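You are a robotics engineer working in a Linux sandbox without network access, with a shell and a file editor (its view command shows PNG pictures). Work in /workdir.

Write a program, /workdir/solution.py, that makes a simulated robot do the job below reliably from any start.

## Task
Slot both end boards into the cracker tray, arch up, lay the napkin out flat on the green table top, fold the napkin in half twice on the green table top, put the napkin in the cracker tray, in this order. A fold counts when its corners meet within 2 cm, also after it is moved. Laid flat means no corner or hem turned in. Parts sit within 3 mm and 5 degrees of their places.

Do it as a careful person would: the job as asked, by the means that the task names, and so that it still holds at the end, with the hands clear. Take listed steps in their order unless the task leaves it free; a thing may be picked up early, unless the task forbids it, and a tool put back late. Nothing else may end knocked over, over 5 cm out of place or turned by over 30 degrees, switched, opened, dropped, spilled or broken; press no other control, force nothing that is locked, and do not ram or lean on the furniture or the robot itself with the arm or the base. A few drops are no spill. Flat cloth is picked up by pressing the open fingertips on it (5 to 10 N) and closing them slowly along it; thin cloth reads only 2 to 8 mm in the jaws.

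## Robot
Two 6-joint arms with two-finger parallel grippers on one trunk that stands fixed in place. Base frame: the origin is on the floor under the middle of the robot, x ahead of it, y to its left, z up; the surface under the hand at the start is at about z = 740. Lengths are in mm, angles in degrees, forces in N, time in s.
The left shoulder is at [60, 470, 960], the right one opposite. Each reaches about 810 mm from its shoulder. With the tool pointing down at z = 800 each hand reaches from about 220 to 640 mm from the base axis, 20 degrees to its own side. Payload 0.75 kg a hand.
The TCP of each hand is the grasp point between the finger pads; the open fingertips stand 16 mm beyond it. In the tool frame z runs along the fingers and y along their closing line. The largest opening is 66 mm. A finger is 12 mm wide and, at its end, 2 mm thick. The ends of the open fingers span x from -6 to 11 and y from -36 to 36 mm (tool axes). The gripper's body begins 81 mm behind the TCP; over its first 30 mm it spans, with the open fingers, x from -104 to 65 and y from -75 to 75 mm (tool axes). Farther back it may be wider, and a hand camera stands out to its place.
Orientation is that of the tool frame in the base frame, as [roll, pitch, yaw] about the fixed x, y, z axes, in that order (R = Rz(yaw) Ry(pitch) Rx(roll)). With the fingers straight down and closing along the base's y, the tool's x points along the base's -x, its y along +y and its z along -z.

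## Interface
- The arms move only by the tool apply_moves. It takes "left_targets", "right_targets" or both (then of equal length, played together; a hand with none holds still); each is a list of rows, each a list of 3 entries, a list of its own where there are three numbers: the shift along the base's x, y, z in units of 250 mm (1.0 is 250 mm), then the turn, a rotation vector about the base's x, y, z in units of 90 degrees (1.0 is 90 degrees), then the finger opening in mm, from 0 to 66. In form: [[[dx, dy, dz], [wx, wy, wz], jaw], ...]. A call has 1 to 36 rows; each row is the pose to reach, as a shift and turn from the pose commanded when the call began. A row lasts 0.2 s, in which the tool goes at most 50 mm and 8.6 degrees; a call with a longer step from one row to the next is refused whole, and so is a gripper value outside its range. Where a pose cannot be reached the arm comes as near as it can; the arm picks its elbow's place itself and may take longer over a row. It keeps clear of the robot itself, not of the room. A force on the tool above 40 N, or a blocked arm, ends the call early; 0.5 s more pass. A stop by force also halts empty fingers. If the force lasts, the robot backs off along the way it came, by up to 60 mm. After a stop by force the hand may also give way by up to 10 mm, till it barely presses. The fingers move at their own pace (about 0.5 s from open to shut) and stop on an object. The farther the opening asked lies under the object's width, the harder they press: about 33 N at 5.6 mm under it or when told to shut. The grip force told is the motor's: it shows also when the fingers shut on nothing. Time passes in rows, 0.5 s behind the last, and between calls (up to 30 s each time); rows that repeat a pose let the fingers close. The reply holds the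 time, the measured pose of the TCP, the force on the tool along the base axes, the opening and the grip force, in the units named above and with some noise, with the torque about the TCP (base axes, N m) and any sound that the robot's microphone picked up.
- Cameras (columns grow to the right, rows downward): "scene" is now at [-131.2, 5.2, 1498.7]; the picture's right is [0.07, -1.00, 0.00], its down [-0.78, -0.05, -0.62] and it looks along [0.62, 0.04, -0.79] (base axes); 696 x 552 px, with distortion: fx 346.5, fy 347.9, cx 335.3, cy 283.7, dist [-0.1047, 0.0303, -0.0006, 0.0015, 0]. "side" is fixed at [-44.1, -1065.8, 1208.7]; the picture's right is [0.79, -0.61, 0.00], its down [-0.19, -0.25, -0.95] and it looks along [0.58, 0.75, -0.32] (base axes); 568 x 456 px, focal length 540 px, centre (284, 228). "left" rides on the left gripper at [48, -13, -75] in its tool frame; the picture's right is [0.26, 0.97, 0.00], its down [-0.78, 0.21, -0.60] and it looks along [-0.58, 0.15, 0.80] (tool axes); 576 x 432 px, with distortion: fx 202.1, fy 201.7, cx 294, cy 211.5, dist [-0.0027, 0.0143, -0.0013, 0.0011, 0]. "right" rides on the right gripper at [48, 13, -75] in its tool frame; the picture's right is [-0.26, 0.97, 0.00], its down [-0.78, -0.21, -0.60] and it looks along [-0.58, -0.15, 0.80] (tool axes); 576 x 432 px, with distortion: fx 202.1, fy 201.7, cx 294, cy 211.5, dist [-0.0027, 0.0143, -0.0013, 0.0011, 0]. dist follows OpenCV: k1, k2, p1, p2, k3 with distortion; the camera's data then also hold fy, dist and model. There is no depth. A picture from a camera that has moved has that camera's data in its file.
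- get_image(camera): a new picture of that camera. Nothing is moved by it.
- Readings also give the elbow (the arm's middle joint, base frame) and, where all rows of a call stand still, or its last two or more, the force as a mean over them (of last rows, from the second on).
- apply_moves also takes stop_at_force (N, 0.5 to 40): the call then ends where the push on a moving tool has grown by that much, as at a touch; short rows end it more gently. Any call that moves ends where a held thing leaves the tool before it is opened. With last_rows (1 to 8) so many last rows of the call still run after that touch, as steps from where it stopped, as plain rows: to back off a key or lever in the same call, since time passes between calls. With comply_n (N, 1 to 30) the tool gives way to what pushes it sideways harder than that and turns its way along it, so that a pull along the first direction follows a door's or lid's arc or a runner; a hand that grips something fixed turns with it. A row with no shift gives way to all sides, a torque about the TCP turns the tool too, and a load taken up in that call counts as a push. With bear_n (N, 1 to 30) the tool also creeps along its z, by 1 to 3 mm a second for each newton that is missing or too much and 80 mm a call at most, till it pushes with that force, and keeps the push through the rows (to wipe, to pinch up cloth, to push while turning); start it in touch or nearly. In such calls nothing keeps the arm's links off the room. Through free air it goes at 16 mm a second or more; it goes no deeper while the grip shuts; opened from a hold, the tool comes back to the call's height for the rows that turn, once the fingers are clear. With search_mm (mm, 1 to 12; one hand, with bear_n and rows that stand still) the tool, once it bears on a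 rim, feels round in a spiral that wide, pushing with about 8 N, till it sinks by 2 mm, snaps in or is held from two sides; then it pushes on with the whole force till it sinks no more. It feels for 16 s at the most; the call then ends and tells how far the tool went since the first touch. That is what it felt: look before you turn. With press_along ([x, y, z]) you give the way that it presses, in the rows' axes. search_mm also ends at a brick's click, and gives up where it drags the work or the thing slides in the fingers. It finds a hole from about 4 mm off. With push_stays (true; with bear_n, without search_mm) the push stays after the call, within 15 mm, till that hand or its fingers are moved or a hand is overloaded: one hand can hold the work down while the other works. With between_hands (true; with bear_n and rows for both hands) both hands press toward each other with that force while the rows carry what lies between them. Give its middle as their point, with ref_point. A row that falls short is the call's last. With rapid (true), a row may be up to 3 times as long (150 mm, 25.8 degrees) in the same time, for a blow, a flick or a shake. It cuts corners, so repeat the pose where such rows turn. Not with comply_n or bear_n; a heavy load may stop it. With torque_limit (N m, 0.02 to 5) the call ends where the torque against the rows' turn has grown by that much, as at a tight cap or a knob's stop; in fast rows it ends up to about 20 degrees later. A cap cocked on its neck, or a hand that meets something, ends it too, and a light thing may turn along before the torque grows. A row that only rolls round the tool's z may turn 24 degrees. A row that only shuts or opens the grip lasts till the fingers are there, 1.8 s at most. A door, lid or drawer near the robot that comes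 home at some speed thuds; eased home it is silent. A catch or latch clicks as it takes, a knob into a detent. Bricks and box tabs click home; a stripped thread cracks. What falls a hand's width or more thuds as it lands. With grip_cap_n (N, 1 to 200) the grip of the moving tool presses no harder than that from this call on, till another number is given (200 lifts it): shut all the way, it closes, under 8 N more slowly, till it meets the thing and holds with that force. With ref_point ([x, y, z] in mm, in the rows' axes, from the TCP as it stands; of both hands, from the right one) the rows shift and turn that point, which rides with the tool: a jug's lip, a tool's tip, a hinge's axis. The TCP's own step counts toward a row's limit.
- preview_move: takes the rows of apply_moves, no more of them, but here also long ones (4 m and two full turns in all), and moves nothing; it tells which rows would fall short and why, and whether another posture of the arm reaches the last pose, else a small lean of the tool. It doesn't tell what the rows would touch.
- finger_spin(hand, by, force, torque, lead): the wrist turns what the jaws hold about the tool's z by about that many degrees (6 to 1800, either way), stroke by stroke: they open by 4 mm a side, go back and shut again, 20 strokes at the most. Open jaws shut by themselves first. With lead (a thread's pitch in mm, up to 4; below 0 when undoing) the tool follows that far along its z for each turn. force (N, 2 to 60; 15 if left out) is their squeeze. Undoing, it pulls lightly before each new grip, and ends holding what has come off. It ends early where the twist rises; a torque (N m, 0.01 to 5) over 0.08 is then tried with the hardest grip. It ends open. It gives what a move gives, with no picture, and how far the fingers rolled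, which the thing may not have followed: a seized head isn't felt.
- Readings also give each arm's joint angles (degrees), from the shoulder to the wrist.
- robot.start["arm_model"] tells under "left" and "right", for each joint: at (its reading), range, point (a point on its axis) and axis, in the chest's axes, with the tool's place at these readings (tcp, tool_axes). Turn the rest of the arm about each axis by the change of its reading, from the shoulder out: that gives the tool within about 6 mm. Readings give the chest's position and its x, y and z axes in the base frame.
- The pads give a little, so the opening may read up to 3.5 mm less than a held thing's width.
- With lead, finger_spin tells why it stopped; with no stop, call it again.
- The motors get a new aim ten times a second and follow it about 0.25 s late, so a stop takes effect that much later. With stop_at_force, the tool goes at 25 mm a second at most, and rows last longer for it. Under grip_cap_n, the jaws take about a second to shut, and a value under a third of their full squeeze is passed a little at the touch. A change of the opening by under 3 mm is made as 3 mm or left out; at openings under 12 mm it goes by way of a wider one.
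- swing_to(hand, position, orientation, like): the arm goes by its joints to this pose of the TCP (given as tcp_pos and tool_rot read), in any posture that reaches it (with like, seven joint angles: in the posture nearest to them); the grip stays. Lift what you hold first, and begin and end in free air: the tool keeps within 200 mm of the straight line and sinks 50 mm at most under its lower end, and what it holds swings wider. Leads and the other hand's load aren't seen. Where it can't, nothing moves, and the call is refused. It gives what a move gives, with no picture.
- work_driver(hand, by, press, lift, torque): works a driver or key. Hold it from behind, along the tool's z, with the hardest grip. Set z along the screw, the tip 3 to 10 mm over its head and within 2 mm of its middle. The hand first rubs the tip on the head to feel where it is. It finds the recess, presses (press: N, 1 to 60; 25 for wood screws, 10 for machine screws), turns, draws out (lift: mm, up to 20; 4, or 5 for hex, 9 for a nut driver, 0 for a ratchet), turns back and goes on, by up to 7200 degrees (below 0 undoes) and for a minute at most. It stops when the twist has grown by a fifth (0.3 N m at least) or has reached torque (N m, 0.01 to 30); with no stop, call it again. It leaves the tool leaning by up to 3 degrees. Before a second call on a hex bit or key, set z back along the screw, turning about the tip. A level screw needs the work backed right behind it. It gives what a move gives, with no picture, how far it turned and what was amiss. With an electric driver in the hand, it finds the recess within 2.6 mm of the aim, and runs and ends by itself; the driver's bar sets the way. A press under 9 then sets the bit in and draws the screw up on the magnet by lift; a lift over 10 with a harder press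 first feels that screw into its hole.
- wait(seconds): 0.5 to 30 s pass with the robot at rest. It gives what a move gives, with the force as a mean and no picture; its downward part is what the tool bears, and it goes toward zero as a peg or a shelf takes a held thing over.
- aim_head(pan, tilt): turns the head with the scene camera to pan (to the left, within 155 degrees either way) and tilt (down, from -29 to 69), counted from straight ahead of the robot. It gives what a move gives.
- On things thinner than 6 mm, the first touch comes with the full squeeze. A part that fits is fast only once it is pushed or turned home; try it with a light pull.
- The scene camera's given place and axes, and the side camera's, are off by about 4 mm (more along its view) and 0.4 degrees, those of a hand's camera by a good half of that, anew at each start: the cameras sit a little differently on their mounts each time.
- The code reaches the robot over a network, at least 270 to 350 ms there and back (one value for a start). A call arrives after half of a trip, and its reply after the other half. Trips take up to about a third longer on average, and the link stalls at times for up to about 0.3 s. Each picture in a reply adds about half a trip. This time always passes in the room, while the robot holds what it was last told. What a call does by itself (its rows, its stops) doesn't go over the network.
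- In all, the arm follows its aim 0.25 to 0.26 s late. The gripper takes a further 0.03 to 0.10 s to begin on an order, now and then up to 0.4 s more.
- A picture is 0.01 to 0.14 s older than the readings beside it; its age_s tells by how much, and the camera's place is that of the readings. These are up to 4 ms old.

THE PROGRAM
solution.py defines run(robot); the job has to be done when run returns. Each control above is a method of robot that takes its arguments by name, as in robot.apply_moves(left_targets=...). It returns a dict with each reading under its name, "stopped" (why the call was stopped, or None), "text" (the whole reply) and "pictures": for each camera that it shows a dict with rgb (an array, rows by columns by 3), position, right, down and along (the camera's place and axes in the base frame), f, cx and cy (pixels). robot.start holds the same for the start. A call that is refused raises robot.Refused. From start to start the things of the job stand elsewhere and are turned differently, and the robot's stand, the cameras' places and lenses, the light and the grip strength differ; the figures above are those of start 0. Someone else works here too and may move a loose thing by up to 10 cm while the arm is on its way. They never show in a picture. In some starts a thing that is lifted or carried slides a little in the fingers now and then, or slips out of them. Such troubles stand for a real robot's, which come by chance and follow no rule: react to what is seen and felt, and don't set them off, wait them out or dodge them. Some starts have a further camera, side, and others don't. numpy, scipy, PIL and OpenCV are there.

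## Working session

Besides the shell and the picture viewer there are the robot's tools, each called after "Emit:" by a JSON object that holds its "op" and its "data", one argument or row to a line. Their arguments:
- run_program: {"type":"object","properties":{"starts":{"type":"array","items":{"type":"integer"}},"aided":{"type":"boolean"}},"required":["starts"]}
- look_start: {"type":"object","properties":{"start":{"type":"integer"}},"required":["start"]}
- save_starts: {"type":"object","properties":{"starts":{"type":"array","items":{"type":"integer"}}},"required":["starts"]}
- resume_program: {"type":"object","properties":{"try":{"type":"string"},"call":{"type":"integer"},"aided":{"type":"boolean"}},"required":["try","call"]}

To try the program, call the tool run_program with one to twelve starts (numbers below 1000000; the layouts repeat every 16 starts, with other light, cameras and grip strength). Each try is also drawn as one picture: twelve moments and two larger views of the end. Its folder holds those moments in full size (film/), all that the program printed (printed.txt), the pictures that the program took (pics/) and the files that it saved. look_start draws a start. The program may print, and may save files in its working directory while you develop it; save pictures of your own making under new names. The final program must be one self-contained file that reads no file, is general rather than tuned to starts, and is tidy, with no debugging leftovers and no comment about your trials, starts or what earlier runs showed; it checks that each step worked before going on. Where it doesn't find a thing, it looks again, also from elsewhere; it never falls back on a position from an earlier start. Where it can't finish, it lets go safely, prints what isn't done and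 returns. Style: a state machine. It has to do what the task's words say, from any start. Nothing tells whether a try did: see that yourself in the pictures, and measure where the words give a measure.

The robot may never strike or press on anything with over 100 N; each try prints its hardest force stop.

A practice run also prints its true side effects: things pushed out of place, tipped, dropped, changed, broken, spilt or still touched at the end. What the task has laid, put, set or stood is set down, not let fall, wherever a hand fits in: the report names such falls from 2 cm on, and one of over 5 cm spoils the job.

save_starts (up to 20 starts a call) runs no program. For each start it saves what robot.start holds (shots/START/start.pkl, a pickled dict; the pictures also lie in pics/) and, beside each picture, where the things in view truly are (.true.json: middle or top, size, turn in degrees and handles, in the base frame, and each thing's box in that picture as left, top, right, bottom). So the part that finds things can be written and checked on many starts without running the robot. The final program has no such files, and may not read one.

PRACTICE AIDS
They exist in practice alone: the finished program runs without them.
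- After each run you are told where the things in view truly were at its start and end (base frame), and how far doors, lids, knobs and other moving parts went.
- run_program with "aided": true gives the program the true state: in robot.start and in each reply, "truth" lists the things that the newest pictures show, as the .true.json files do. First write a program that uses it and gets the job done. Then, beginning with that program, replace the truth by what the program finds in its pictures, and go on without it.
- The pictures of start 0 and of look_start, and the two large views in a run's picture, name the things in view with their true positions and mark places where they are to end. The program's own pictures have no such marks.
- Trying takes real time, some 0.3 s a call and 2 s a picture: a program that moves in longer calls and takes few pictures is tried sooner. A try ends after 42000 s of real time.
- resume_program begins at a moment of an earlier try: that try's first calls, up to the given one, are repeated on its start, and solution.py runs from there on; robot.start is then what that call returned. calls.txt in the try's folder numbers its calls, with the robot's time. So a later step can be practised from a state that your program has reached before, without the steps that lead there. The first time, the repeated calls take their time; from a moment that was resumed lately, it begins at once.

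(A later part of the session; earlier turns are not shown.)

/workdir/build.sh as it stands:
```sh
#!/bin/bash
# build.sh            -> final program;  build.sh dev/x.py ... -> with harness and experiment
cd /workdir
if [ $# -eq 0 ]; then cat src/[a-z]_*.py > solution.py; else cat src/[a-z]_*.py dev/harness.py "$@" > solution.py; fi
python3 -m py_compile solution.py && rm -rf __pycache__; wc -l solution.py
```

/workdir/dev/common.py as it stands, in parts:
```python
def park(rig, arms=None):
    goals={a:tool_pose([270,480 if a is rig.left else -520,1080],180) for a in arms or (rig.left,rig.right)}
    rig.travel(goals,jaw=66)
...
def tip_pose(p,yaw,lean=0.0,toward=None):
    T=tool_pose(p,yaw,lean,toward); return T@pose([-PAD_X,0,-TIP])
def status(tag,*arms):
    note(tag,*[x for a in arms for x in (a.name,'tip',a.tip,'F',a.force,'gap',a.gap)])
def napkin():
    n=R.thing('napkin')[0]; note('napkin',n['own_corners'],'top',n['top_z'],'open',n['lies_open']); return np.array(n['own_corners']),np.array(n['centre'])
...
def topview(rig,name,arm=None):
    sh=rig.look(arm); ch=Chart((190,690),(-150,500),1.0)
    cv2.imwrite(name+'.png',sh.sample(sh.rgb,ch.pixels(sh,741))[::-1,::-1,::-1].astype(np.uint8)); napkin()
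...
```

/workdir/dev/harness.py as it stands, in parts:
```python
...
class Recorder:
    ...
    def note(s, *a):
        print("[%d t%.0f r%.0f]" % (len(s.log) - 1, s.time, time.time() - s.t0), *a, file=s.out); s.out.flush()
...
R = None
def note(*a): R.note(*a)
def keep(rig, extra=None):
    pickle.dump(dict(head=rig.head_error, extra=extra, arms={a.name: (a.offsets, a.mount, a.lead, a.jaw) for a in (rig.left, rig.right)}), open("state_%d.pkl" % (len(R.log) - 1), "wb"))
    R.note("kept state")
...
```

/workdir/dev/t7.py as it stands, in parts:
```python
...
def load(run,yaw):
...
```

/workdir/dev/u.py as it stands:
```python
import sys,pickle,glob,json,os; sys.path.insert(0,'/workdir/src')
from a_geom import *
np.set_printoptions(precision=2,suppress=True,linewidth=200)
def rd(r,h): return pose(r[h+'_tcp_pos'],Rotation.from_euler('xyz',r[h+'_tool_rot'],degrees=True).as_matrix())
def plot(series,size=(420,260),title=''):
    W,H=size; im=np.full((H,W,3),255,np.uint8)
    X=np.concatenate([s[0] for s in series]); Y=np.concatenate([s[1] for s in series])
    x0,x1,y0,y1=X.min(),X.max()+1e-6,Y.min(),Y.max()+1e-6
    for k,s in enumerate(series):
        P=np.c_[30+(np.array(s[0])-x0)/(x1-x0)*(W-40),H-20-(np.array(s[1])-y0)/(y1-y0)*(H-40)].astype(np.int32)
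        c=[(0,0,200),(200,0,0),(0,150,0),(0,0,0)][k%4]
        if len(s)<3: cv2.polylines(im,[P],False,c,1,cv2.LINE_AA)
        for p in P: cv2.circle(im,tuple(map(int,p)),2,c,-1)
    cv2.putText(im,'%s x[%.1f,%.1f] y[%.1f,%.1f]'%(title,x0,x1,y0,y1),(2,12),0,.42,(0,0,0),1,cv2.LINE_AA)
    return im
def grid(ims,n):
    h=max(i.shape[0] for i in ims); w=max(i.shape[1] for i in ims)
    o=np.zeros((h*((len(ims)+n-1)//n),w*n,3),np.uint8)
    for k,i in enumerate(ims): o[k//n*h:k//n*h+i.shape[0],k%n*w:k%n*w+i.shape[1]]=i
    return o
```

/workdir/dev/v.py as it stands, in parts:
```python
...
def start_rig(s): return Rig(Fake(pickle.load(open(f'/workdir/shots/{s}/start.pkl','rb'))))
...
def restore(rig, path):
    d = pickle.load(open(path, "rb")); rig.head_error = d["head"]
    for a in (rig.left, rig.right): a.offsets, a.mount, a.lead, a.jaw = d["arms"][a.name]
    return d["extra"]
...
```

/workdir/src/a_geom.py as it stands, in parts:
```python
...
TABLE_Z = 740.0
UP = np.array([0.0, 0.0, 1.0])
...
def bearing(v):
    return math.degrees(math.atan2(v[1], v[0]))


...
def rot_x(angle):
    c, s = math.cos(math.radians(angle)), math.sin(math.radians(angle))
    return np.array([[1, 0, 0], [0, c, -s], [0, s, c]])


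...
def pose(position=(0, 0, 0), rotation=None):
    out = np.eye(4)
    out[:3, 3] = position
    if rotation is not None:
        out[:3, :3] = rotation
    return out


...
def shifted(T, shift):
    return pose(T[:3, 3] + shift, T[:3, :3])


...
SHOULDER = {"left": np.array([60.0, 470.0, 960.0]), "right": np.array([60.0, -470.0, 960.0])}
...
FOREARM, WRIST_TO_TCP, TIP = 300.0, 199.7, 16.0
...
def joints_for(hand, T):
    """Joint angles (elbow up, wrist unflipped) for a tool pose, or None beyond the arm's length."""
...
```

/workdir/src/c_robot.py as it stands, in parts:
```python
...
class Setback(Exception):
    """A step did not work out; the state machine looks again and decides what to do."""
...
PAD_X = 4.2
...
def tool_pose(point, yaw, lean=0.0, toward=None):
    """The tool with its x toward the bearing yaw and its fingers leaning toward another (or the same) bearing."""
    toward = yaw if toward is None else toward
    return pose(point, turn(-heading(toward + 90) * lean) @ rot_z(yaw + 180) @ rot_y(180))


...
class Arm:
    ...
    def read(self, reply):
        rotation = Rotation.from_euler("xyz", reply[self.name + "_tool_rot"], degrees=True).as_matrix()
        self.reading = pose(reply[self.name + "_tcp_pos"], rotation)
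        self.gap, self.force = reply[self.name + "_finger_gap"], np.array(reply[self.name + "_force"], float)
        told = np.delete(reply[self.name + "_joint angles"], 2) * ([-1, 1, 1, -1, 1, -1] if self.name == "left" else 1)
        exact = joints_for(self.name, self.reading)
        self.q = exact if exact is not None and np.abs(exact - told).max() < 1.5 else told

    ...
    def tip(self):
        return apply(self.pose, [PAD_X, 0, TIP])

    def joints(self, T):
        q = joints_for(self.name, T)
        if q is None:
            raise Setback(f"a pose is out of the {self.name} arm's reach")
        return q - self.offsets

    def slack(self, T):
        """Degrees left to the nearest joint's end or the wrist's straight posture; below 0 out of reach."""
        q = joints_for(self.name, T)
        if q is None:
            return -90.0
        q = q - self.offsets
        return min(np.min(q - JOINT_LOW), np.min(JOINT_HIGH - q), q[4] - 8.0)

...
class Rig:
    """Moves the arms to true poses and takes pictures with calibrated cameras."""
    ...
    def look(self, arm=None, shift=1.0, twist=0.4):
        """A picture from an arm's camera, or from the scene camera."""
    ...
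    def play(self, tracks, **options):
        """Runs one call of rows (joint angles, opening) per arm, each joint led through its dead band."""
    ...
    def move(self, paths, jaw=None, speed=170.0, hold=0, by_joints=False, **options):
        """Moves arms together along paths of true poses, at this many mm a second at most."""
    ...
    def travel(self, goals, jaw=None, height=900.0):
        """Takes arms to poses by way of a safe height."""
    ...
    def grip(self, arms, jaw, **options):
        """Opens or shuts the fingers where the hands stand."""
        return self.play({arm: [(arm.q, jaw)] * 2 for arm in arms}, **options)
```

```bash
cd /workdir
python3 - <<'E'
import json
for s in range(16):
    T=json.load(open(f'shots/{s}/pics/000_scene.true.json'))['things']
    n=[t for t in T if t['name']=='napkin'][0]
    if s==0: print(n); print([t['name'] for t in T])
    print(s,[round(x) for x in n['centre']],[[round(x) for x in c] for c in n['own_corners']],n['top_z'],n['lies_open'])
E
cat dev/m.py dev/m2.py dev/e8.py; tail -30 runs/012_start9/dev.txt
```

```text
{'name': 'napkin', 'centre': [425.0, 376.0, 759.0], 'corners': [[569.0, 356.0, 748.0], [437.0, 501.0, 741.0], [322.0, 396.0, 768.0], [350.0, 308.0, 741.0]], 'top_z': 803.0, 'own_corners': [[376.0, 390.0, 740.0], [350.0, 308.0, 741.0], [526.0, 376.0, 741.0], [437.0, 501.0, 741.0]], 'lies_open': 0.28, 'box': [176, 248, 248, 321]}
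['cracker tray', 'end board', 'end board', 'napkin', 'green table top', 'cracker tray', 'pineapple pulp bundle', 'small saucer', 'juice glass', 'wooden piston', 'perforated sleeve', 'juice pan', 'press frame']
0 [425, 376, 759] [[376, 390, 740], [350, 308, 741], [526, 376, 741], [437, 501, 741]] 803.0 0.28
1 [422, 370, 758] [[381, 408, 741], [324, 338, 741], [523, 322, 741], [490, 478, 741]] 799.0 0.28
2 [454, 333, 758] [[426, 385, 741], [341, 343, 741], [533, 252, 741], [528, 413, 743]] 794.0 0.29
3 [503, 403, 756] [[456, 439, 740], [428, 330, 741], [617, 362, 741], [582, 530, 741]] 795.0 0.32
4 [397, 352, 759] [[378, 427, 741], [302, 354, 741], [480, 277, 741], [510, 408, 741]] 811.0 0.26
5 [461, 363, 758] [[439, 423, 741], [358, 369, 744], [551, 301, 741], [537, 446, 741]] 797.0 0.24
6 [344, 309, 760] [[311, 363, 741], [246, 282, 742], [453, 275, 741], [368, 401, 743]] 808.0 0.25
7 [449, 323, 758] [[412, 355, 741], [344, 309, 742], [527, 256, 741], [544, 413, 741]] 801.0 0.28
8 [382, 425, 758] [[342, 457, 741], [292, 379, 748], [485, 420, 741], [444, 556, 741]] 801.0 0.27
9 [403, 327, 756] [[345, 357, 740], [303, 263, 741], [500, 318, 741], [441, 462, 741]] 793.0 0.33
10 [368, 307, 759] [[337, 347, 741], [260, 296, 741], [458, 227, 741], [481, 399, 762]] 797.0 0.3
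11 [452, 397, 756] [[399, 450, 740], [340, 369, 744], [544, 354, 741], [484, 511, 741]] 795.0 0.33
12 [437, 291, 757] [[389, 340, 740], [327, 268, 742], [538, 235, 741], [494, 418, 741]] 805.0 0.33
13 [368, 427, 761] [[323, 471, 741], [273, 386, 748], [477, 423, 741], [433, 533, 741]] 803.0 0.24
14 [459, 288, 760] [[442, 351, 741], [354, 302, 744], [549, 203, 741], [567, 363, 741]] 808.0 0.26
15 [422, 405, 757] [[385, 452, 741], [315, 373, 741], [524, 367, 741], [532, 508, 745]] 799.0 0.3
# montage of a run's pictures: m.py run [first] [last]
from u import *
d=glob.glob('/workdir/runs/'+sys.argv[1]+'*')[0]; fs=sorted(glob.glob(d+'/pics/*.png'))[int(sys.argv[2]) if len(sys.argv)>2 else 0:int(sys.argv[3]) if len(sys.argv)>3 else None]
ims=[]
for f in fs:
    im=cv2.imread(f)
    im=cv2.resize(im[110:400,70:490],(504,348),interpolation=cv2.INTER_CUBIC) if 'scene' in f else im[:348,36:540].copy()
    cv2.putText(im,os.path.basename(f)[:-4],(3,14),0,.5,(0,0,255),1,cv2.LINE_AA); ims.append(im)
cv2.imwrite('/workdir/v/a.png',grid(ims,3))
# crops of hand pictures round the fingertips: m2.py run ncols
from u import *
d=glob.glob('/workdir/runs/'+sys.argv[1]+'*')[0]; fs=[f for f in sorted(glob.glob(d+'/pics/*.png')) if ('left' in f or 'right' in f) and not '000_' in f][int(sys.argv[3]) if len(sys.argv)>3 else 0:]
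ims=[]
for f in fs:
    im=cv2.imread(f)[60:220,160:430].copy(); cv2.putText(im,os.path.basename(f)[:-4],(3,14),0,.4,(0,0,255),1,cv2.LINE_AA); ims.append(im)
cv2.imwrite('/workdir/v/a.png',grid(ims,int(sys.argv[2])))
def experiment(R):
    rig=Rig(R); L,Rr=rig.left,rig.right
    restore(rig,'/workdir/runs/006_start9/state_16.pkl')
    pinch2(rig,{L:([312,299],180),Rr:([317,21],180)},42); rig.look(L); rig.look(Rr); napkin()
    def both(x,z,half=139,y=85,lean=0): return {L:reach(L,[x,y+half,z],180,lean),Rr:reach(Rr,[x,y-half,z],180,lean)}
    go=lambda P,**k: rig.move({a:[p[a] for p in P] for a in (L,Rr)},**k)
    go([both(380,900,y=150),both(440,1030,y=120),both(480,1090,y=90,lean=20)],hold=2); status('up',L,Rr); rig.look(); napkin()
    go([both(560,1085)],hold=2); status('up',L,Rr); rig.look(); napkin(); keep(rig)
    go([both(540,1045),both(400,900),both(280,785),both(250,755)],speed=150); status('laid',L,Rr); rig.look(); napkin(); keep(rig)
    go([both(243,746)],speed=50)
    rig.play({a:[(a.q,0)]*3 for a in (L,Rr)},bear_n=5); status('bear',L,Rr); rig.look(L); napkin()
    rig.play({a:[(a.q,42)] for a in (L,Rr)},bear_n=5); status('open',L,Rr); rig.look(L); rig.look(Rr); napkin()
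    go([both(250,830)]); park(rig); topview(rig,'top'); keep(rig)
[4 t122 r44] bear left tip [312.1 299.4 739.9] F [-4.9  3.4 16.7] gap 42.2 right tip [318.3  23.5 746.2] F [ 0.2  2.  10.7] gap 41.8
[5 t128 r122] shut 5.8s left tip [314.3 298.8 740.3] F [-1.1  1.8  9.8] gap 1.7 right tip [318.3  23.6 746.1] F [1. 2. 9.] gap 2.7
[6 t129 r140] lifted left tip [310.5 297.8 775.3] F [-0.2 -0.6 -3.6] gap 1.7 right tip [314.1  18.1 769.4] F [ 0.8  3.3 -1.9] gap 2.7
[8 t129 r151] napkin [[307.0, 18.0, 764.0], [306.0, 311.0, 763.0], [449.0, 262.0, 744.0], [573.0, 27.0, 752.0]] top 793.0 open 0.65
[9 t134 r195] up left tip [ 483.7  228.  1083.6] F [ 1.1  0.3 -2.4] gap 1.7 right tip [ 486.1  -44.6 1086.1] F [ 1.9  1.6 -1.4] gap 2.4
[10 t134 r200] napkin [[477.0, -42.0, 1079.0], [482.0, 239.0, 1068.0], [547.0, 248.0, 831.0], [539.0, -66.0, 836.0]] top 1101.0 open 0.19
[11 t136 r220] up left tip [ 561.6  223.7 1086. ] F [-9.   2.7 -4.1] gap 1.7 right tip [ 565.4  -56.5 1086.2] F [8.4 6.2 3.4] gap 2.4
[12 t136 r224] napkin [[559.0, -54.0, 1078.0], [558.0, 235.0, 1069.0], [600.0, 236.0, 829.0], [589.0, -83.0, 842.0]] top 1104.0 open 0.16
[12 t136 r224] kept state
[13 t141 r280] laid left tip [245.9 222.6 768.9] F [ 0.6 -4.6  1.5] gap 1.7 right tip [240.3 -58.1 769.8] F [0.6 3.9 1.5] gap 2.7
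[14 t141 r285] napkin [[233.0, -58.0, 766.0], [242.0, 237.0, 753.0], [533.0, 262.0, 755.0], [529.0, -70.0, 751.0]] top 787.0 open 0.86
[14 t141 r285] kept state
[16 t145 r329] bear left tip [238.9 225.8 741.3] F [-3.6 -1.3  9.9] gap 1.7 right tip [240.6 -54.5 746.5] F [-1.7  1.3  5.9] gap 2.7
[17 t145 r335] napkin [[232.0, -54.0, 744.0], [232.0, 233.0, 740.0], [533.0, 262.0, 755.0], [530.0, -70.0, 751.0]] top 766.0 open 0.87
[18 t147 r357] open left tip [241.3 230.2 741.2] F [-1.7  3.7 14.8] gap 41.1 right tip [242.8 -59.  745.3] F [-1.5 -0.8  7.7] gap 41.5
[20 t147 r368] napkin [[234.0, -60.0, 741.0], [234.0, 218.0, 740.0], [533.0, 262.0, 756.0], [530.0, -70.0, 751.0]] top 762.0 open 0.87
[23 t155 r393] napkin [[234.0, -67.0, 741.0], [229.0, 228.0, 741.0], [533.0, 262.0, 756.0], [530.0, -70.0, 751.0]] top 763.0 open 0.88
[23 t155 r393] kept state
```

View /workdir/start0/pics/000_scene.png

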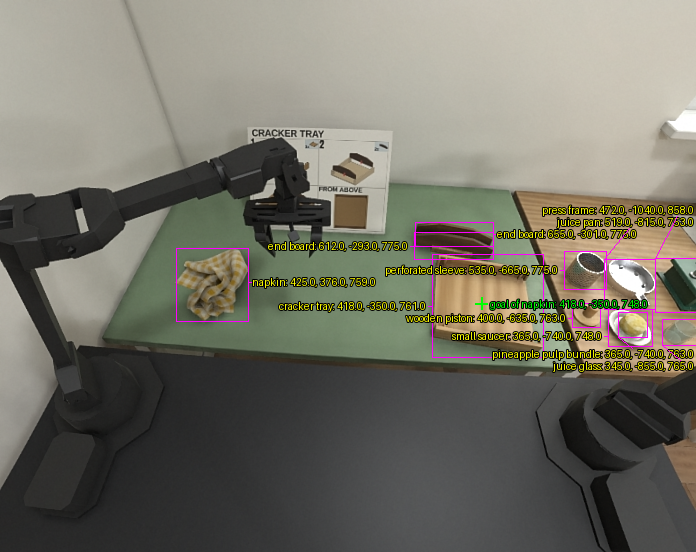

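```bash
cd /workdir/dev; python3 m.py 012; ls ../runs/012_start9 ../runs/012_start9/pics ../runs/012_start9/film
```

```text
../runs/012_start9:
calls.txt
dev.txt
film
film.png
log.pkl
pics
printed.txt
solution.py
state_12.pkl
state_14.pkl
state_23.pkl
top.png

../runs/012_start9/film:
00_110s.png
01_118s.png
02_118s.png
03_128s.png
04_134s.png
05_137s.png
06_137s.png
07_142s.png
08_149s.png
09_155s.png
10_155s.png
11_155s.png

../runs/012_start9/pics:
080_left.json
080_left.png
081_right.json
081_right.png
083_scene.json
083_scene.png
085_scene.json
085_scene.png
087_scene.json
087_scene.png
090_left.json
090_left.png
092_left.json
092_left.png
093_right.json
093_right.png
097_scene.json
097_scene.png
```

View /workdir/v/a.png

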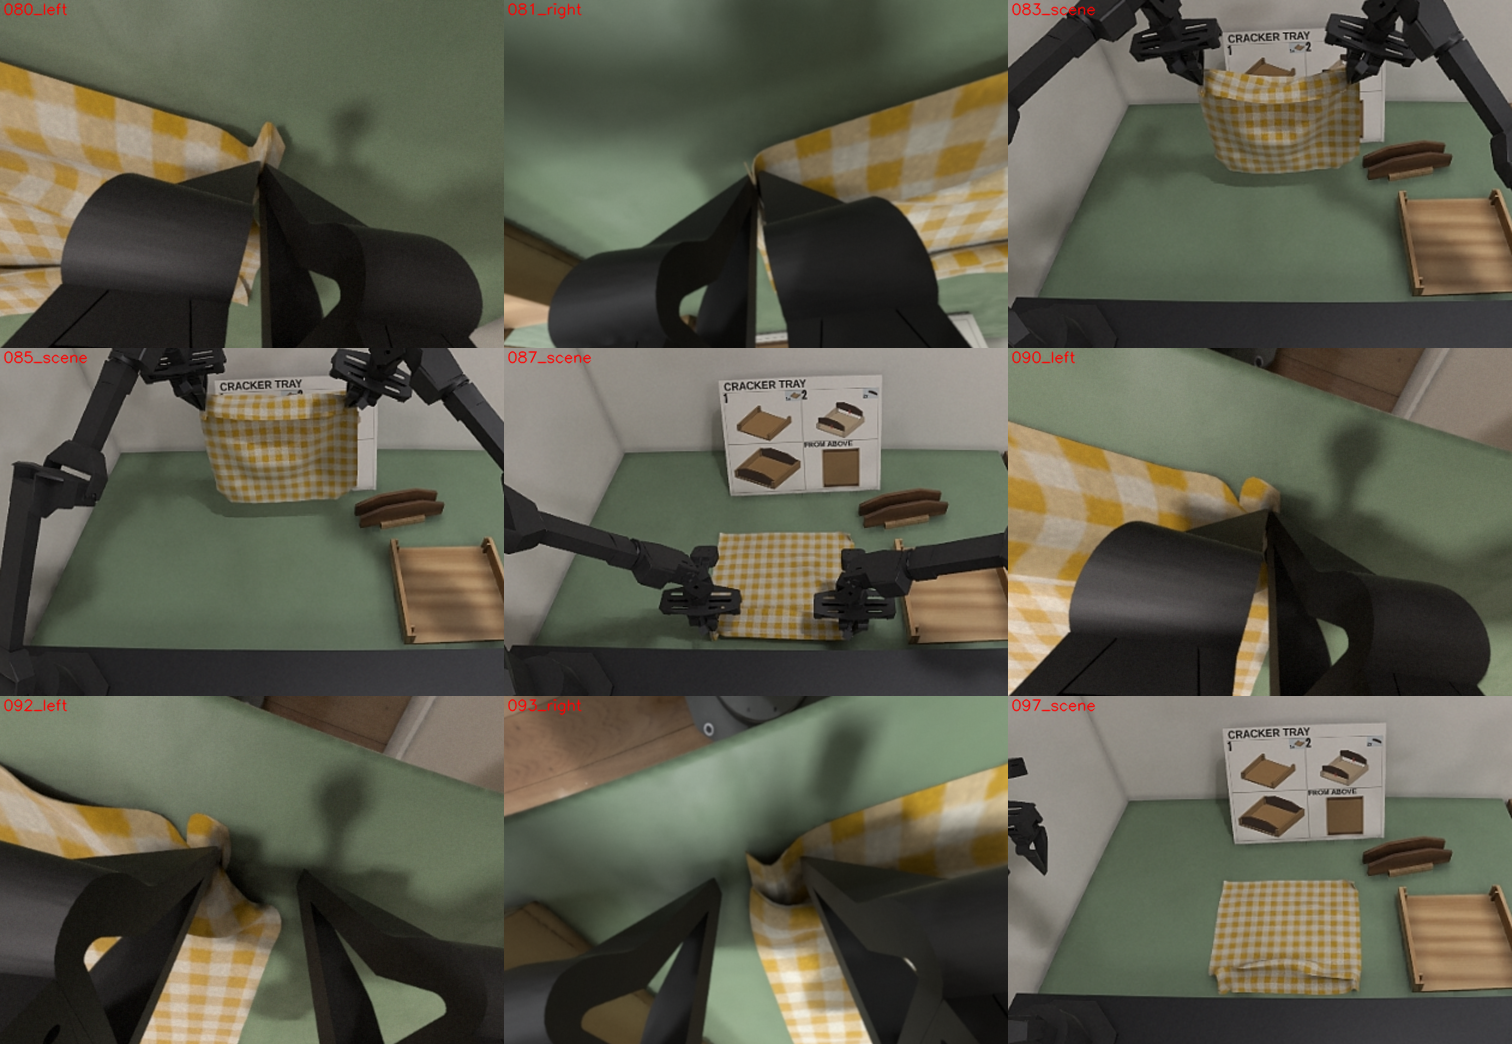

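```bash
cd /workdir; python3 -c "
import cv2
im=cv2.imread('runs/012_start9/top.png'); cv2.imwrite('v/a.png',cv2.resize(im[80:490,190:630],None,fx=2,fy=2,interpolation=cv2.INTER_CUBIC))"; tail -8 runs/012_start9/calls.txt; cat runs/012_start9/printed.txt | tail -20; python3 -c "
import json
for t in json.load(open('shots/9/pics/000_scene.true.json'))['things']: print(t)"
```

```text
65 144.7 s apply_moves
66 145.0 s get_image
67 146.6 s apply_moves
68 146.9 s get_image
69 147.5 s get_image
70 149.1 s apply_moves
71 154.6 s apply_moves
72 154.9 s get_image
calls 23 sim 155 real 393
{'name': 'cracker tray', 'centre': [362.0, -301.0, 761.0], 'size': [250.0, 256.0, 42.0], 'yaw': -89.0, 'tilt': 0, 'foot_top_z': [740.0, 782.0], 'box': [400, 249, 513, 338]}
{'name': 'end board', 'centre': [583.0, -216.0, 775.0], 'size': [228.0, 10.0, 58.0], 'yaw': -77.0, 'tilt': 0, 'foot_top_z': [746.0, 804.0], 'box': [375, 217, 448, 241]}
{'name': 'end board', 'centre': [626.0, -206.0, 775.0], 'size': [228.0, 10.0, 58.0], 'yaw': -77.0, 'tilt': 0, 'foot_top_z': [746.0, 804.0], 'box': [372, 207, 442, 230]}
{'name': 'napkin', 'centre': [403.0, 327.0, 756.0], 'corners': [[553.0, 282.0, 749.0], [441.0, 462.0, 741.0], [294.0, 372.0, 759.0], [303.0, 263.0, 741.0]], 'top_z': 793.0, 'own_corners': [[345.0, 357.0, 740.0], [303.0, 263.0, 741.0], [500.0, 318.0, 741.0], [441.0, 462.0, 741.0]], 'lies_open': 0.33, 'box': [186, 238, 259, 314]}
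{'name': 'green table top', 'top': [545.0, 40.0, 740.0], 'size': [1180.0, 680.0], 'yaw': -90.0}
{'name': 'cracker tray', 'top': [362.0, -301.0, 748.0], 'size': [214.0, 214.0], 'yaw': -89.0}
{'name': 'pineapple pulp bundle', 'centre': [315.0, -740.0, 763.0], 'size': [58.0, 58.0, 36.0], 'yaw': -90.0, 'tilt': 0, 'foot_top_z': [745.0, 781.0], 'box': [597, 295, 625, 319]}
{'name': 'small saucer', 'centre': [315.0, -740.0, 748.0], 'size': [110.0, 110.0, 16.0], 'yaw': -90.0, 'tilt': 0, 'foot_top_z': [740.0, 756.0], 'box': [588, 293, 629, 328]}
{'name': 'wooden piston', 'centre': [350.0, -635.0, 763.0], 'size': [71.0, 71.0, 46.0], 'yaw': -90.0, 'tilt': 0, 'foot_top_z': [740.0, 786.0], 'box': [554, 288, 580, 312]}
{'name': 'juice glass', 'centre': [295.0, -855.0, 765.0], 'size': [54.0, 53.0, 50.0], 'yaw': -90.0, 'tilt': 0, 'foot_top_z': [740.0, 790.0], 'box': [638, 300, 673, 325]}
{'name': 'perforated sleeve', 'centre': [485.0, -665.0, 775.0], 'size': [80.0, 80.0, 70.0], 'yaw': -90.0, 'tilt': 0, 'foot_top_z': [740.0, 810.0], 'box': [545, 237, 586, 273]}
{'name': 'juice pan', 'centre': [469.0, -815.0, 753.0], 'size': [130.0, 162.0, 26.0], 'yaw': -90.0, 'tilt': 0, 'foot_top_z': [740.0, 766.0], 'box': [583, 242, 632, 291]}
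{'name': 'press frame', 'centre': [422.0, -1040.0, 858.0], 'size': [222.0, 208.0, 236.0], 'yaw': -90.0, 'tilt': 0, 'foot_top_z': [740.0, 976.0], 'box': [632, 237, 699, 305]}
```

View /workdir/v/a.png

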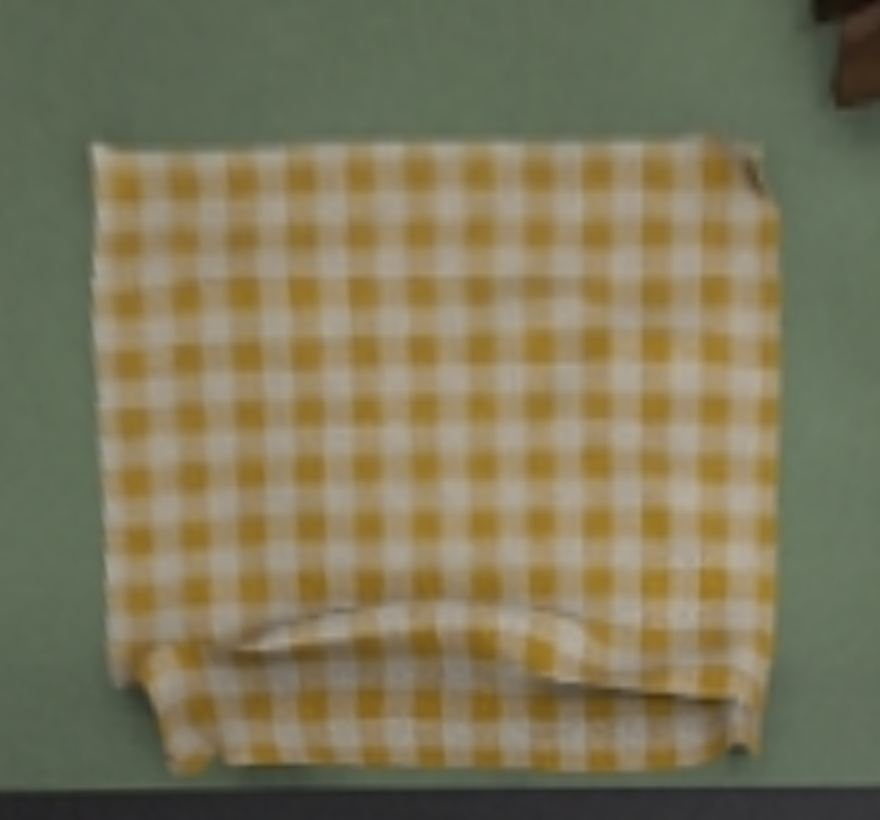

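```bash
cd /workdir; cat >> dev/common.py <<'E'
DOWN=dict(press_along=[0,0,-1])
def low(a,p,yaw,h=0.0):
    p=np.array([p[0],p[1],TABLE_Z+h]); to=bearing(p-SHOULDER[a.name])
    for l in range(0,60,2):
        if a.slack(tip_pose(p+UP*max(40-h,0),yaw,l,to))>9: return tip_pose(p,yaw,l,to)
    raise Setback('reach %s'%p)
def touch(rig,goals,jaw,force,**k):
    rig.travel({a:low(a,p,yaw,40) for a,(p,yaw) in goals.items()},jaw=jaw,height=830)
    rig.move({a:[low(a,p,yaw,12),low(a,p,yaw,4)] for a,(p,yaw) in goals.items()},speed=80)
    rig.play({a:[(a.q,jaw)]*3 for a in goals},bear_n=force,**DOWN,**k); status('touch',*goals)
def slide(rig,goals,force,speed=80):
    rig.move({a:shifted(a.pose,[p[0]-a.tip[0],p[1]-a.tip[1],0]) if yaw is None else low(a,p,yaw,a.tip[2]-TABLE_Z) for a,(p,yaw) in goals.items()},speed=speed,bear_n=force,**DOWN); status('slid',*goals)
def rise(rig,arms,h=50):
    rig.move({a:shifted(a.pose,UP*h) for a in arms})
E
cat > dev/e9.py <<'E'
def experiment(R):
    rig=Rig(R); L,Rr=rig.left,rig.right
    restore(rig,'/workdir/runs/006_start9/state_16.pkl')
    touch(rig,{L:([490,225],180),Rr:([490,-40],180)},24,3); napkin()
    slide(rig,{L:([550,255],180),Rr:([550,-10],180)},3); napkin(); rise(rig,[L,Rr]); rig.look()
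    touch(rig,{Rr:([440,70],200)},24,10,push_stays=True)
    touch(rig,{L:([380,210],135)},24,2); rig.look(L)
    slide(rig,{L:([275,290],135)},2); napkin(); status('pin',Rr); rig.look(L); rise(rig,[L]); rig.look()
    touch(rig,{L:([520,220],225)},24,2)
    slide(rig,{L:([610,310],225)},2); napkin(); status('pin',Rr); rig.look(L); rise(rig,[L,Rr])
    park(rig); topview(rig,'top'); keep(rig)
E
./build.sh dev/common.py dev/e9.py
```

```text
932 solution.py
```

Emit:
{"op": "resume_program", "data": {
  "try": "012_start9",
  "call": 72,
  "aided": true
}}

```text
start 9: the program ran to its end; ended at 204 s after 25 calls; force stops 0; side effects: none; picture: runs/013_start9/film.png
truly, at the start (base frame, mm): cracker tray middle [362.0, -301.0, 761.0], turned -89.0 degrees; end board middle [583.0, -216.0, 775.0], turned -77.0 degrees; end board middle [626.0, -206.0, 775.0], turned -77.0 degrees; napkin middle [403.0, 327.0, 756.0], its own corners [[345.0, 357.0, 740.0], [303.0, 263.0, 741.0], [500.0, 318.0, 741.0], [441.0, 462.0, 741.0]], 33% lying open; green table top top [545.0, 40.0, 740.0], turned -90.0 degrees; cracker tray top [362.0, -301.0, 748.0], turned -89.0 degrees; pineapple pulp bundle middle [315.0, -740.0, 763.0], turned -90.0 degrees; small saucer middle [315.0, -740.0, 748.0], turned -90.0 degrees; wooden piston middle [350.0, -635.0, 763.0], turned -90.0 degrees; juice glass middle [295.0, -855.0, 765.0], turned -90.0 degrees; perforated sleeve middle [485.0, -665.0, 775.0], turned -90.0 degrees; juice pan middle [469.0, -815.0, 753.0], turned -90.0 degrees; press frame middle [422.0, -1040.0, 858.0], turned -90.0 degrees
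truly, at the end (base frame, mm): cracker tray middle [362.0, -301.0, 761.0], turned -89.0 degrees; end board middle [583.0, -216.0, 775.0], turned -77.0 degrees; end board middle [626.0, -206.0, 775.0], turned -77.0 degrees; napkin middle [437.0, 127.0, 742.0], its own corners [[288.0, -56.0, 741.0], [258.0, 272.0, 750.0], [576.0, 311.0, 757.0], [614.0, -4.0, 747.0]], 92% lying open; green table top top [545.0, 40.0, 740.0], turned -90.0 degrees; cracker tray top [362.0, -301.0, 748.0], turned -89.0 degrees; wooden piston middle [350.0, -635.0, 763.0], turned -90.0 degrees; pineapple pulp bundle middle [315.0, -740.0, 763.0], turned -90.0 degrees; perforated sleeve middle [485.0, -665.0, 775.0], turned -90.0 degrees; small saucer middle [315.0, -740.0, 748.0], turned -90.0 degrees
calls 25 sim 204 real 257
```

```bash
cd /workdir; cat runs/013*/dev.txt; cd dev; python3 m.py 013
```

```text
[3 t164 r30] touch left tip [488.3 225.6 739.7] F [-2.   0.4  8.3] gap 24.1 right tip [489.  -38.2 745.6] F [2.  2.1 6.1] gap 23.8
[3 t164 r30] napkin [[234.0, -74.0, 741.0], [229.0, 228.0, 741.0], [533.0, 262.0, 756.0], [536.0, -65.0, 752.0]] top 761.0 open 0.88
[4 t166 r50] slid left tip [547.6 252.2 739.9] F [-6.8  2.3  5.9] gap 24.1 right tip [547.6 -12.1 749.8] F [-6.7 -6.3  6.3] gap 24.1
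[4 t166 r50] napkin [[267.0, -60.0, 741.0], [268.0, 267.0, 743.0], [593.0, 287.0, 755.0], [596.0, -41.0, 747.0]] top 756.0 open 0.97
[9 t173 r81] touch right tip [445.7  72.4 750. ] F [-0.8 -1.1  7.6] gap 24.1
[12 t179 r121] touch left tip [378.2 211.4 741.1] F [ 1.  -0.9  2. ] gap 24.1
[14 t183 r149] slid left tip [283.6 282.2 740.6] F [ 6.2 -4.5  4.6] gap 23.8
[14 t183 r149] napkin [[291.0, -37.0, 741.0], [226.0, 273.0, 741.0], [526.0, 319.0, 755.0], [597.0, -5.0, 747.0]] top 760.0 open 0.88
[14 t183 r149] pin right tip [445.9  77.  750. ] F [-3.3 -0.9 10.8] gap 23.5
[20 t192 r212] touch left tip [517.3 222.  740. ] F [ 1.1 -1.1  6.2] gap 24.1
[21 t195 r228] slid left tip [601.9 301.5 738.7] F [-12.6   1.7   4.5] gap 23.8
[21 t195 r228] napkin [[289.0, -56.0, 741.0], [258.0, 272.0, 750.0], [576.0, 311.0, 757.0], [614.0, -3.0, 748.0]] top 757.0 open 0.92
[21 t195 r228] pin right tip [447.7  77.7 749.9] F [ 0.7  2.7 10.8] gap 23.5
[25 t204 r257] napkin [[288.0, -56.0, 741.0], [258.0, 272.0, 750.0], [576.0, 311.0, 757.0], [614.0, -4.0, 747.0]] top 757.0 open 0.92
[25 t204 r257] kept state
```

View /workdir/v/a.png

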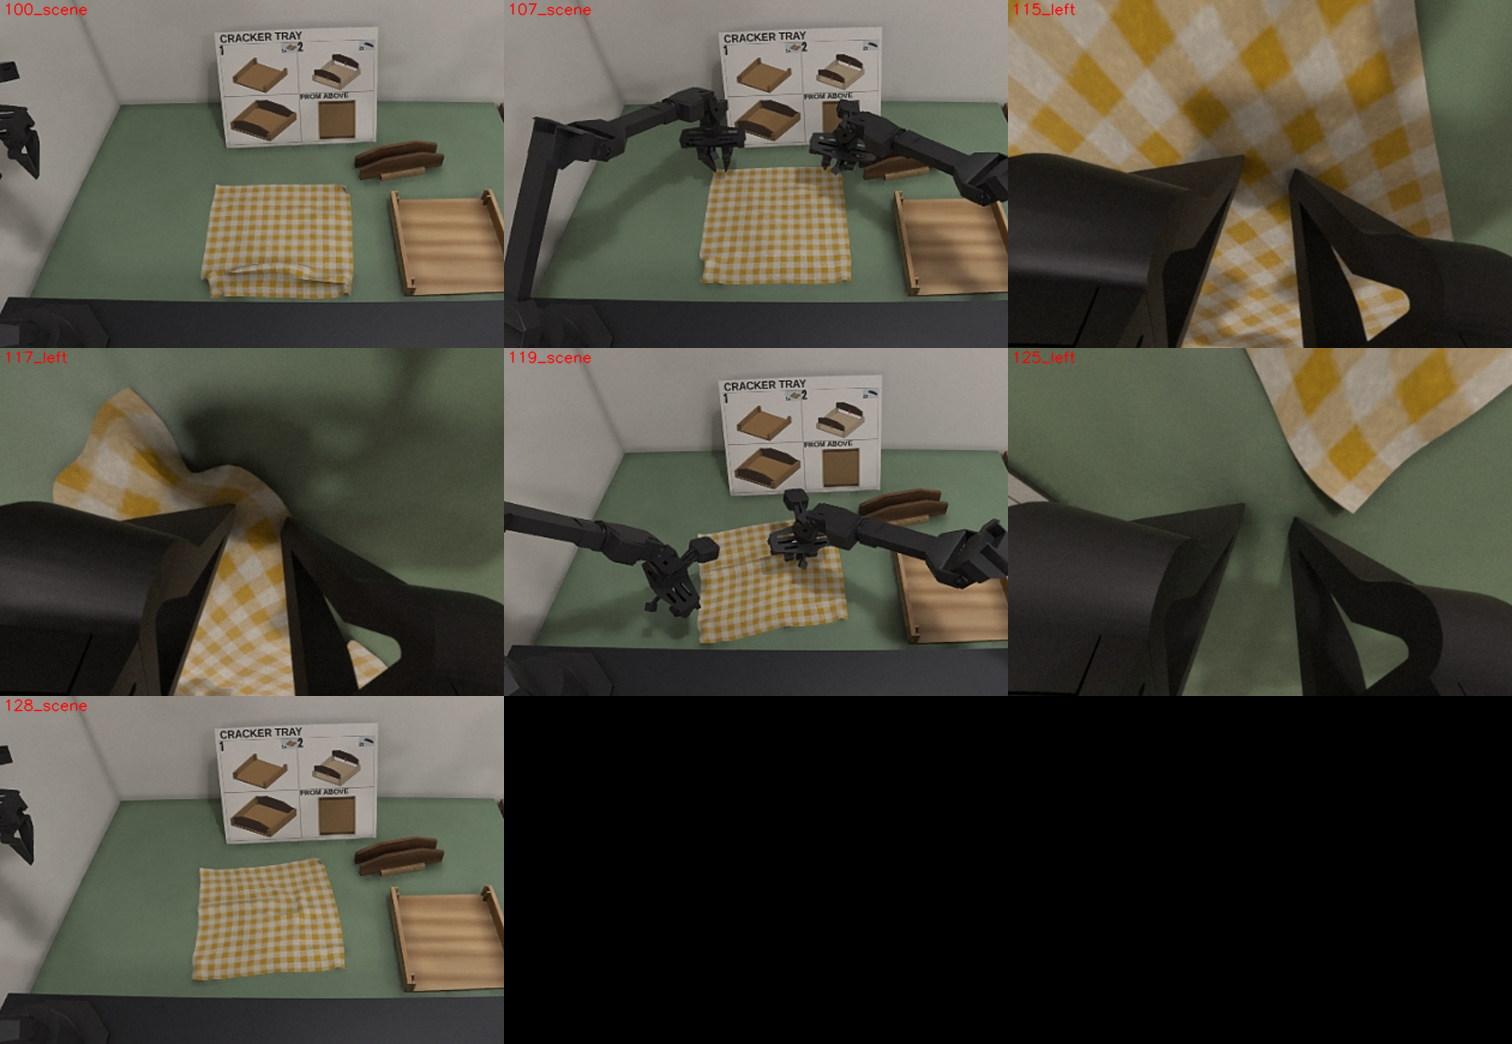

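```bash
cd /workdir
sed -n 70,82p runs/013_start9/calls.txt
cat > dev/e10.py <<'E'
def pinch3(rig,goals,opening=40,force=7):
    """goals: arm -> (point, yaw, lean)"""
    at=lambda h:{a:tip_pose([p[0],p[1],TABLE_Z+h],yaw,lean) for a,(p,yaw,lean) in goals.items()}
    note('slack',[a.slack(T) for a,T in at(0).items()])
    rig.travel(at(50),jaw=opening,height=850); rig.move(at(14),speed=100); rig.move(at(5),speed=50)
    todo=list(goals)
    rig.play({a:[(a.q,opening)]*3 for a in todo},bear_n=force,**DOWN); status('bear',*goals)
    for k in range(4):
        t=R.time; rig.play({a:[(a.q,0)] for a in todo},bear_n=force,**DOWN); status('shut %.1fs'%(R.time-t),*goals)
        todo=[a for a in todo if a.gap<1.2]
        if not todo: break
        rig.play({a:[(a.joints(a.pose@pose([0,0,TIP])@pose((0,0,0),rot_x([1,-2,1,0][k]))@pose([0,0,-TIP])),opening+6)]*3 for a in todo},bear_n=force,**DOWN)
    else: raise Setback('pinch')
def experiment(R):
    rig=Rig(R); L,Rr=rig.left,rig.right
    restore(rig,'/workdir/runs/006_start9/state_16.pkl'); L.jaw=Rr.jaw=24
    go=lambda P,**k: rig.move({a:[p[a] for p in P] for a in (L,Rr)},**k)
    pinch3(rig,{L:([430,257],90,0),Rr:([431,-30],270,-15)}); rig.look(L); napkin()
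    b=lambda x,z:{L:tip_pose([x,247,z],90,-10 if x>450 else 0),Rr:tip_pose([x,-43,z+5],270,-30 if x>450 else -15)}
    go([b(430,780),b(430,860),b(451,930),b(490,930)],speed=120,hold=2); status('up',L,Rr); rig.look(); napkin()
    go([b(470,895),b(385,825),b(300,756),b(280,750)],speed=100); status('laid',L,Rr); rig.look(); napkin(); keep(rig)
    rig.grip([L,Rr],16); napkin(); rise(rig,[L,Rr],70); park(rig); topview(rig,'top1'); keep(rig)
    C,c=napkin(); y=C[:,1].mean(); far=C[:,0].mean()
    rig.travel({Rr:tip_pose([far-150,y-100,900],180,-25)})
    pinch3(rig,{L:([far-20,y],0,-20),Rr:([far-138,y],180,-25)}); rig.look(L); rig.look(Rr); napkin(); keep(rig)
    b=lambda yy,z:{L:tip_pose([far-19,yy,z],0,-20),Rr:tip_pose([far-139,yy,z+5],180,-25)}
    go([b(y,780),b(y,860),b(y,930)],speed=120,hold=2); status('up',L,Rr); rig.look(); napkin(); keep(rig)
E
./build.sh dev/common.py dev/e10.py; cd dev; python3 - <<'E'
from v import *
g=start_rig(9); restore(g,'/workdir/runs/006_start9/state_16.pkl'); L,Rr=g.left,g.right
def tip_pose(p,yaw,lean=0.0,toward=None):
    T=tool_pose(p,yaw,lean,toward); return T@pose([-PAD_X,0,-TIP])
for x,z in ((430,740),(430,860),(490,930),(470,895),(280,750)):
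    print(x,z,L.slack(tip_pose([x,247,z],90,-10 if x>450 else 0)),Rr.slack(tip_pose([x,-43,z+5],270,-30 if x>450 else -15)))
for z in (740,860,930):
  for l in (-10,-20): print(z,l,L.slack(tip_pose([420,100,z],0,l)),joints_for('left',tip_pose([420,100,z],0,l)),Rr.slack(tip_pose([300,100,z],180,-25)),Rr.slack(tip_pose([300,100,z],180,-35)))
E
```

```text
70 149.1 s apply_moves
71 154.6 s apply_moves
72 154.9 s get_image
73 161.3 s apply_moves
74 162.8 s apply_moves
75 164.2 s apply_moves
76 166.1 s apply_moves
77 167.3 s apply_moves
78 167.6 s get_image
79 170.3 s apply_moves
80 171.9 s apply_moves
81 173.3 s apply_moves
82 176.4 s apply_moves
948 solution.py
430 740 34.44157622240664 19.971813537701316
430 860 48.20168129913685 30.419723910539865
490 930 46.220275051716754 29.97717162969556
470 895 47.68173826084215 32.39972070080222
280 750 21.36262006497975 25.8327130169679
740 -10 17.60909353140338 [-43.25  52.73  65.25  -7.3   69.49 139.76] 1.937594554639034 2.6593571993796985
740 -20 10.392669245659143 [-40.72  59.95  52.42 -12.99  83.23 142.59] 1.937594554639034 2.6593571993796985
860 -10 27.65252206290191 [-43.25  42.69  60.15  -6.86  84.51 137.85] 9.846761788480329 12.975708711527467
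860 -20 19.769851192437734 [-40.72  50.57  47.1  -13.01  97.55 139.29] 9.846761788480329 12.975708711527467
930 -10 29.958033391284793 [-43.25  40.38  50.86  -6.87  96.03 136.46] -90.0 11.518578117937185
930 -20 18.122926998533202 [-40.72  50.    34.78 -13.74 110.09 136.23] -90.0 11.518578117937185
```

```bash
cd /workdir; python3 - <<'E'
s=open('dev/e10.py').read()
a=s.index("    b=lambda x,z:")
s=s[:a]+'''    b=lambda x,z,d=0,l=0:{L:tip_pose([x,247+d,z],90,l),Rr:tip_pose([x,-43+d,z+5],270,-15)}
    go([b(430,780),b(430,860),b(440,930),b(490,930,-85,-15)],speed=120,hold=2); status('up',L,Rr); rig.look(); napkin()
    go([b(x,z,-85,-15) for x,z in ((470,895),(385,825),(305,758),(285,752))],speed=100); status('laid',L,Rr); rig.look(); napkin(); keep(rig)
    rig.grip([L,Rr],16); napkin(); rise(rig,[L,Rr],70); park(rig); topview(rig,'top1'); keep(rig)
    C,c=napkin(); y=C[:,1].mean(); far=C[:,0].mean()
    pinch3(rig,{L:([far-20,y],180,20),Rr:([far-138,y],180,-25)}); rig.look(L); rig.look(Rr); napkin(); keep(rig)
    b=lambda yy,z:{L:tip_pose([far-19,yy,z],180,20),Rr:tip_pose([far-139,yy,z+5],180,-25)}
    go([b(y,780),b(y,860),b(y,930)],speed=120,hold=2); status('up',L,Rr); rig.look(); napkin(); keep(rig)
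'''
open('dev/e10.py','w').write(s)
E
./build.sh dev/common.py dev/e10.py
```

```text
947 solution.py
```

Emit:
{"op": "resume_program", "data": {
  "try": "013_start9",
  "call": 78,
  "aided": true
}}

```text
start 9: the program ran to its end; ended at 211 s after 18 calls; force stops 0; side effects: none; picture: runs/014_start9/film.png
truly, at the start (base frame, mm): cracker tray middle [362.0, -301.0, 761.0], turned -89.0 degrees; end board middle [583.0, -216.0, 775.0], turned -77.0 degrees; end board middle [626.0, -206.0, 775.0], turned -77.0 degrees; napkin middle [403.0, 327.0, 756.0], its own corners [[345.0, 357.0, 740.0], [303.0, 263.0, 741.0], [500.0, 318.0, 741.0], [441.0, 462.0, 741.0]], 33% lying open; green table top top [545.0, 40.0, 740.0], turned -90.0 degrees; cracker tray top [362.0, -301.0, 748.0], turned -89.0 degrees; pineapple pulp bundle middle [315.0, -740.0, 763.0], turned -90.0 degrees; small saucer middle [315.0, -740.0, 748.0], turned -90.0 degrees; wooden piston middle [350.0, -635.0, 763.0], turned -90.0 degrees; juice glass middle [295.0, -855.0, 765.0], turned -90.0 degrees; perforated sleeve middle [485.0, -665.0, 775.0], turned -90.0 degrees; juice pan middle [469.0, -815.0, 753.0], turned -90.0 degrees; press frame middle [422.0, -1040.0, 858.0], turned -90.0 degrees
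truly, at the end (base frame, mm): cracker tray middle [362.0, -301.0, 761.0], turned -89.0 degrees; end board middle [583.0, -216.0, 775.0], turned -77.0 degrees; end board middle [626.0, -206.0, 775.0], turned -77.0 degrees; napkin middle [347.0, 28.0, 744.0], its own corners [[425.0, -144.0, 743.0], [384.0, 173.0, 741.0], [419.0, 200.0, 746.0], [423.0, -130.0, 750.0]], 47% lying open; green table top top [545.0, 40.0, 740.0], turned -90.0 degrees; cracker tray top [362.0, -301.0, 748.0], turned -89.0 degrees; wooden piston middle [350.0, -635.0, 763.0], turned -90.0 degrees; pineapple pulp bundle middle [315.0, -740.0, 763.0], turned -90.0 degrees; perforated sleeve middle [485.0, -665.0, 775.0], turned -90.0 degrees; small saucer middle [315.0, -740.0, 748.0], turned -90.0 degrees
^^^^^^^
  File "solution.py", line 583, in travel
    reply = self.move(paths, jaw, by_joints=True)
  File "solution.py", line 550, in move
    curves = {arm: self.curve(arm, *path[leg - 1:leg + 1], by_joints) for arm, path in paths.items()}
                   ~~~~~~~~~~^^^^^^^^^^^^^^^^^^^^^^^^^^^^^^^^^^^^^^^^
  File "solution.py", line 560, in curve
    a, b = arm.joints(A), arm.joints(B)
                          ~~~~~~~~~~^^^
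  File "solution.py", line 463, in joints
    raise Setback(f"a pose is out of the {self.name} arm's reach")
<run_path>.Setback: a pose is out of the left arm's reach

calls 18 sim 210 real 320
```

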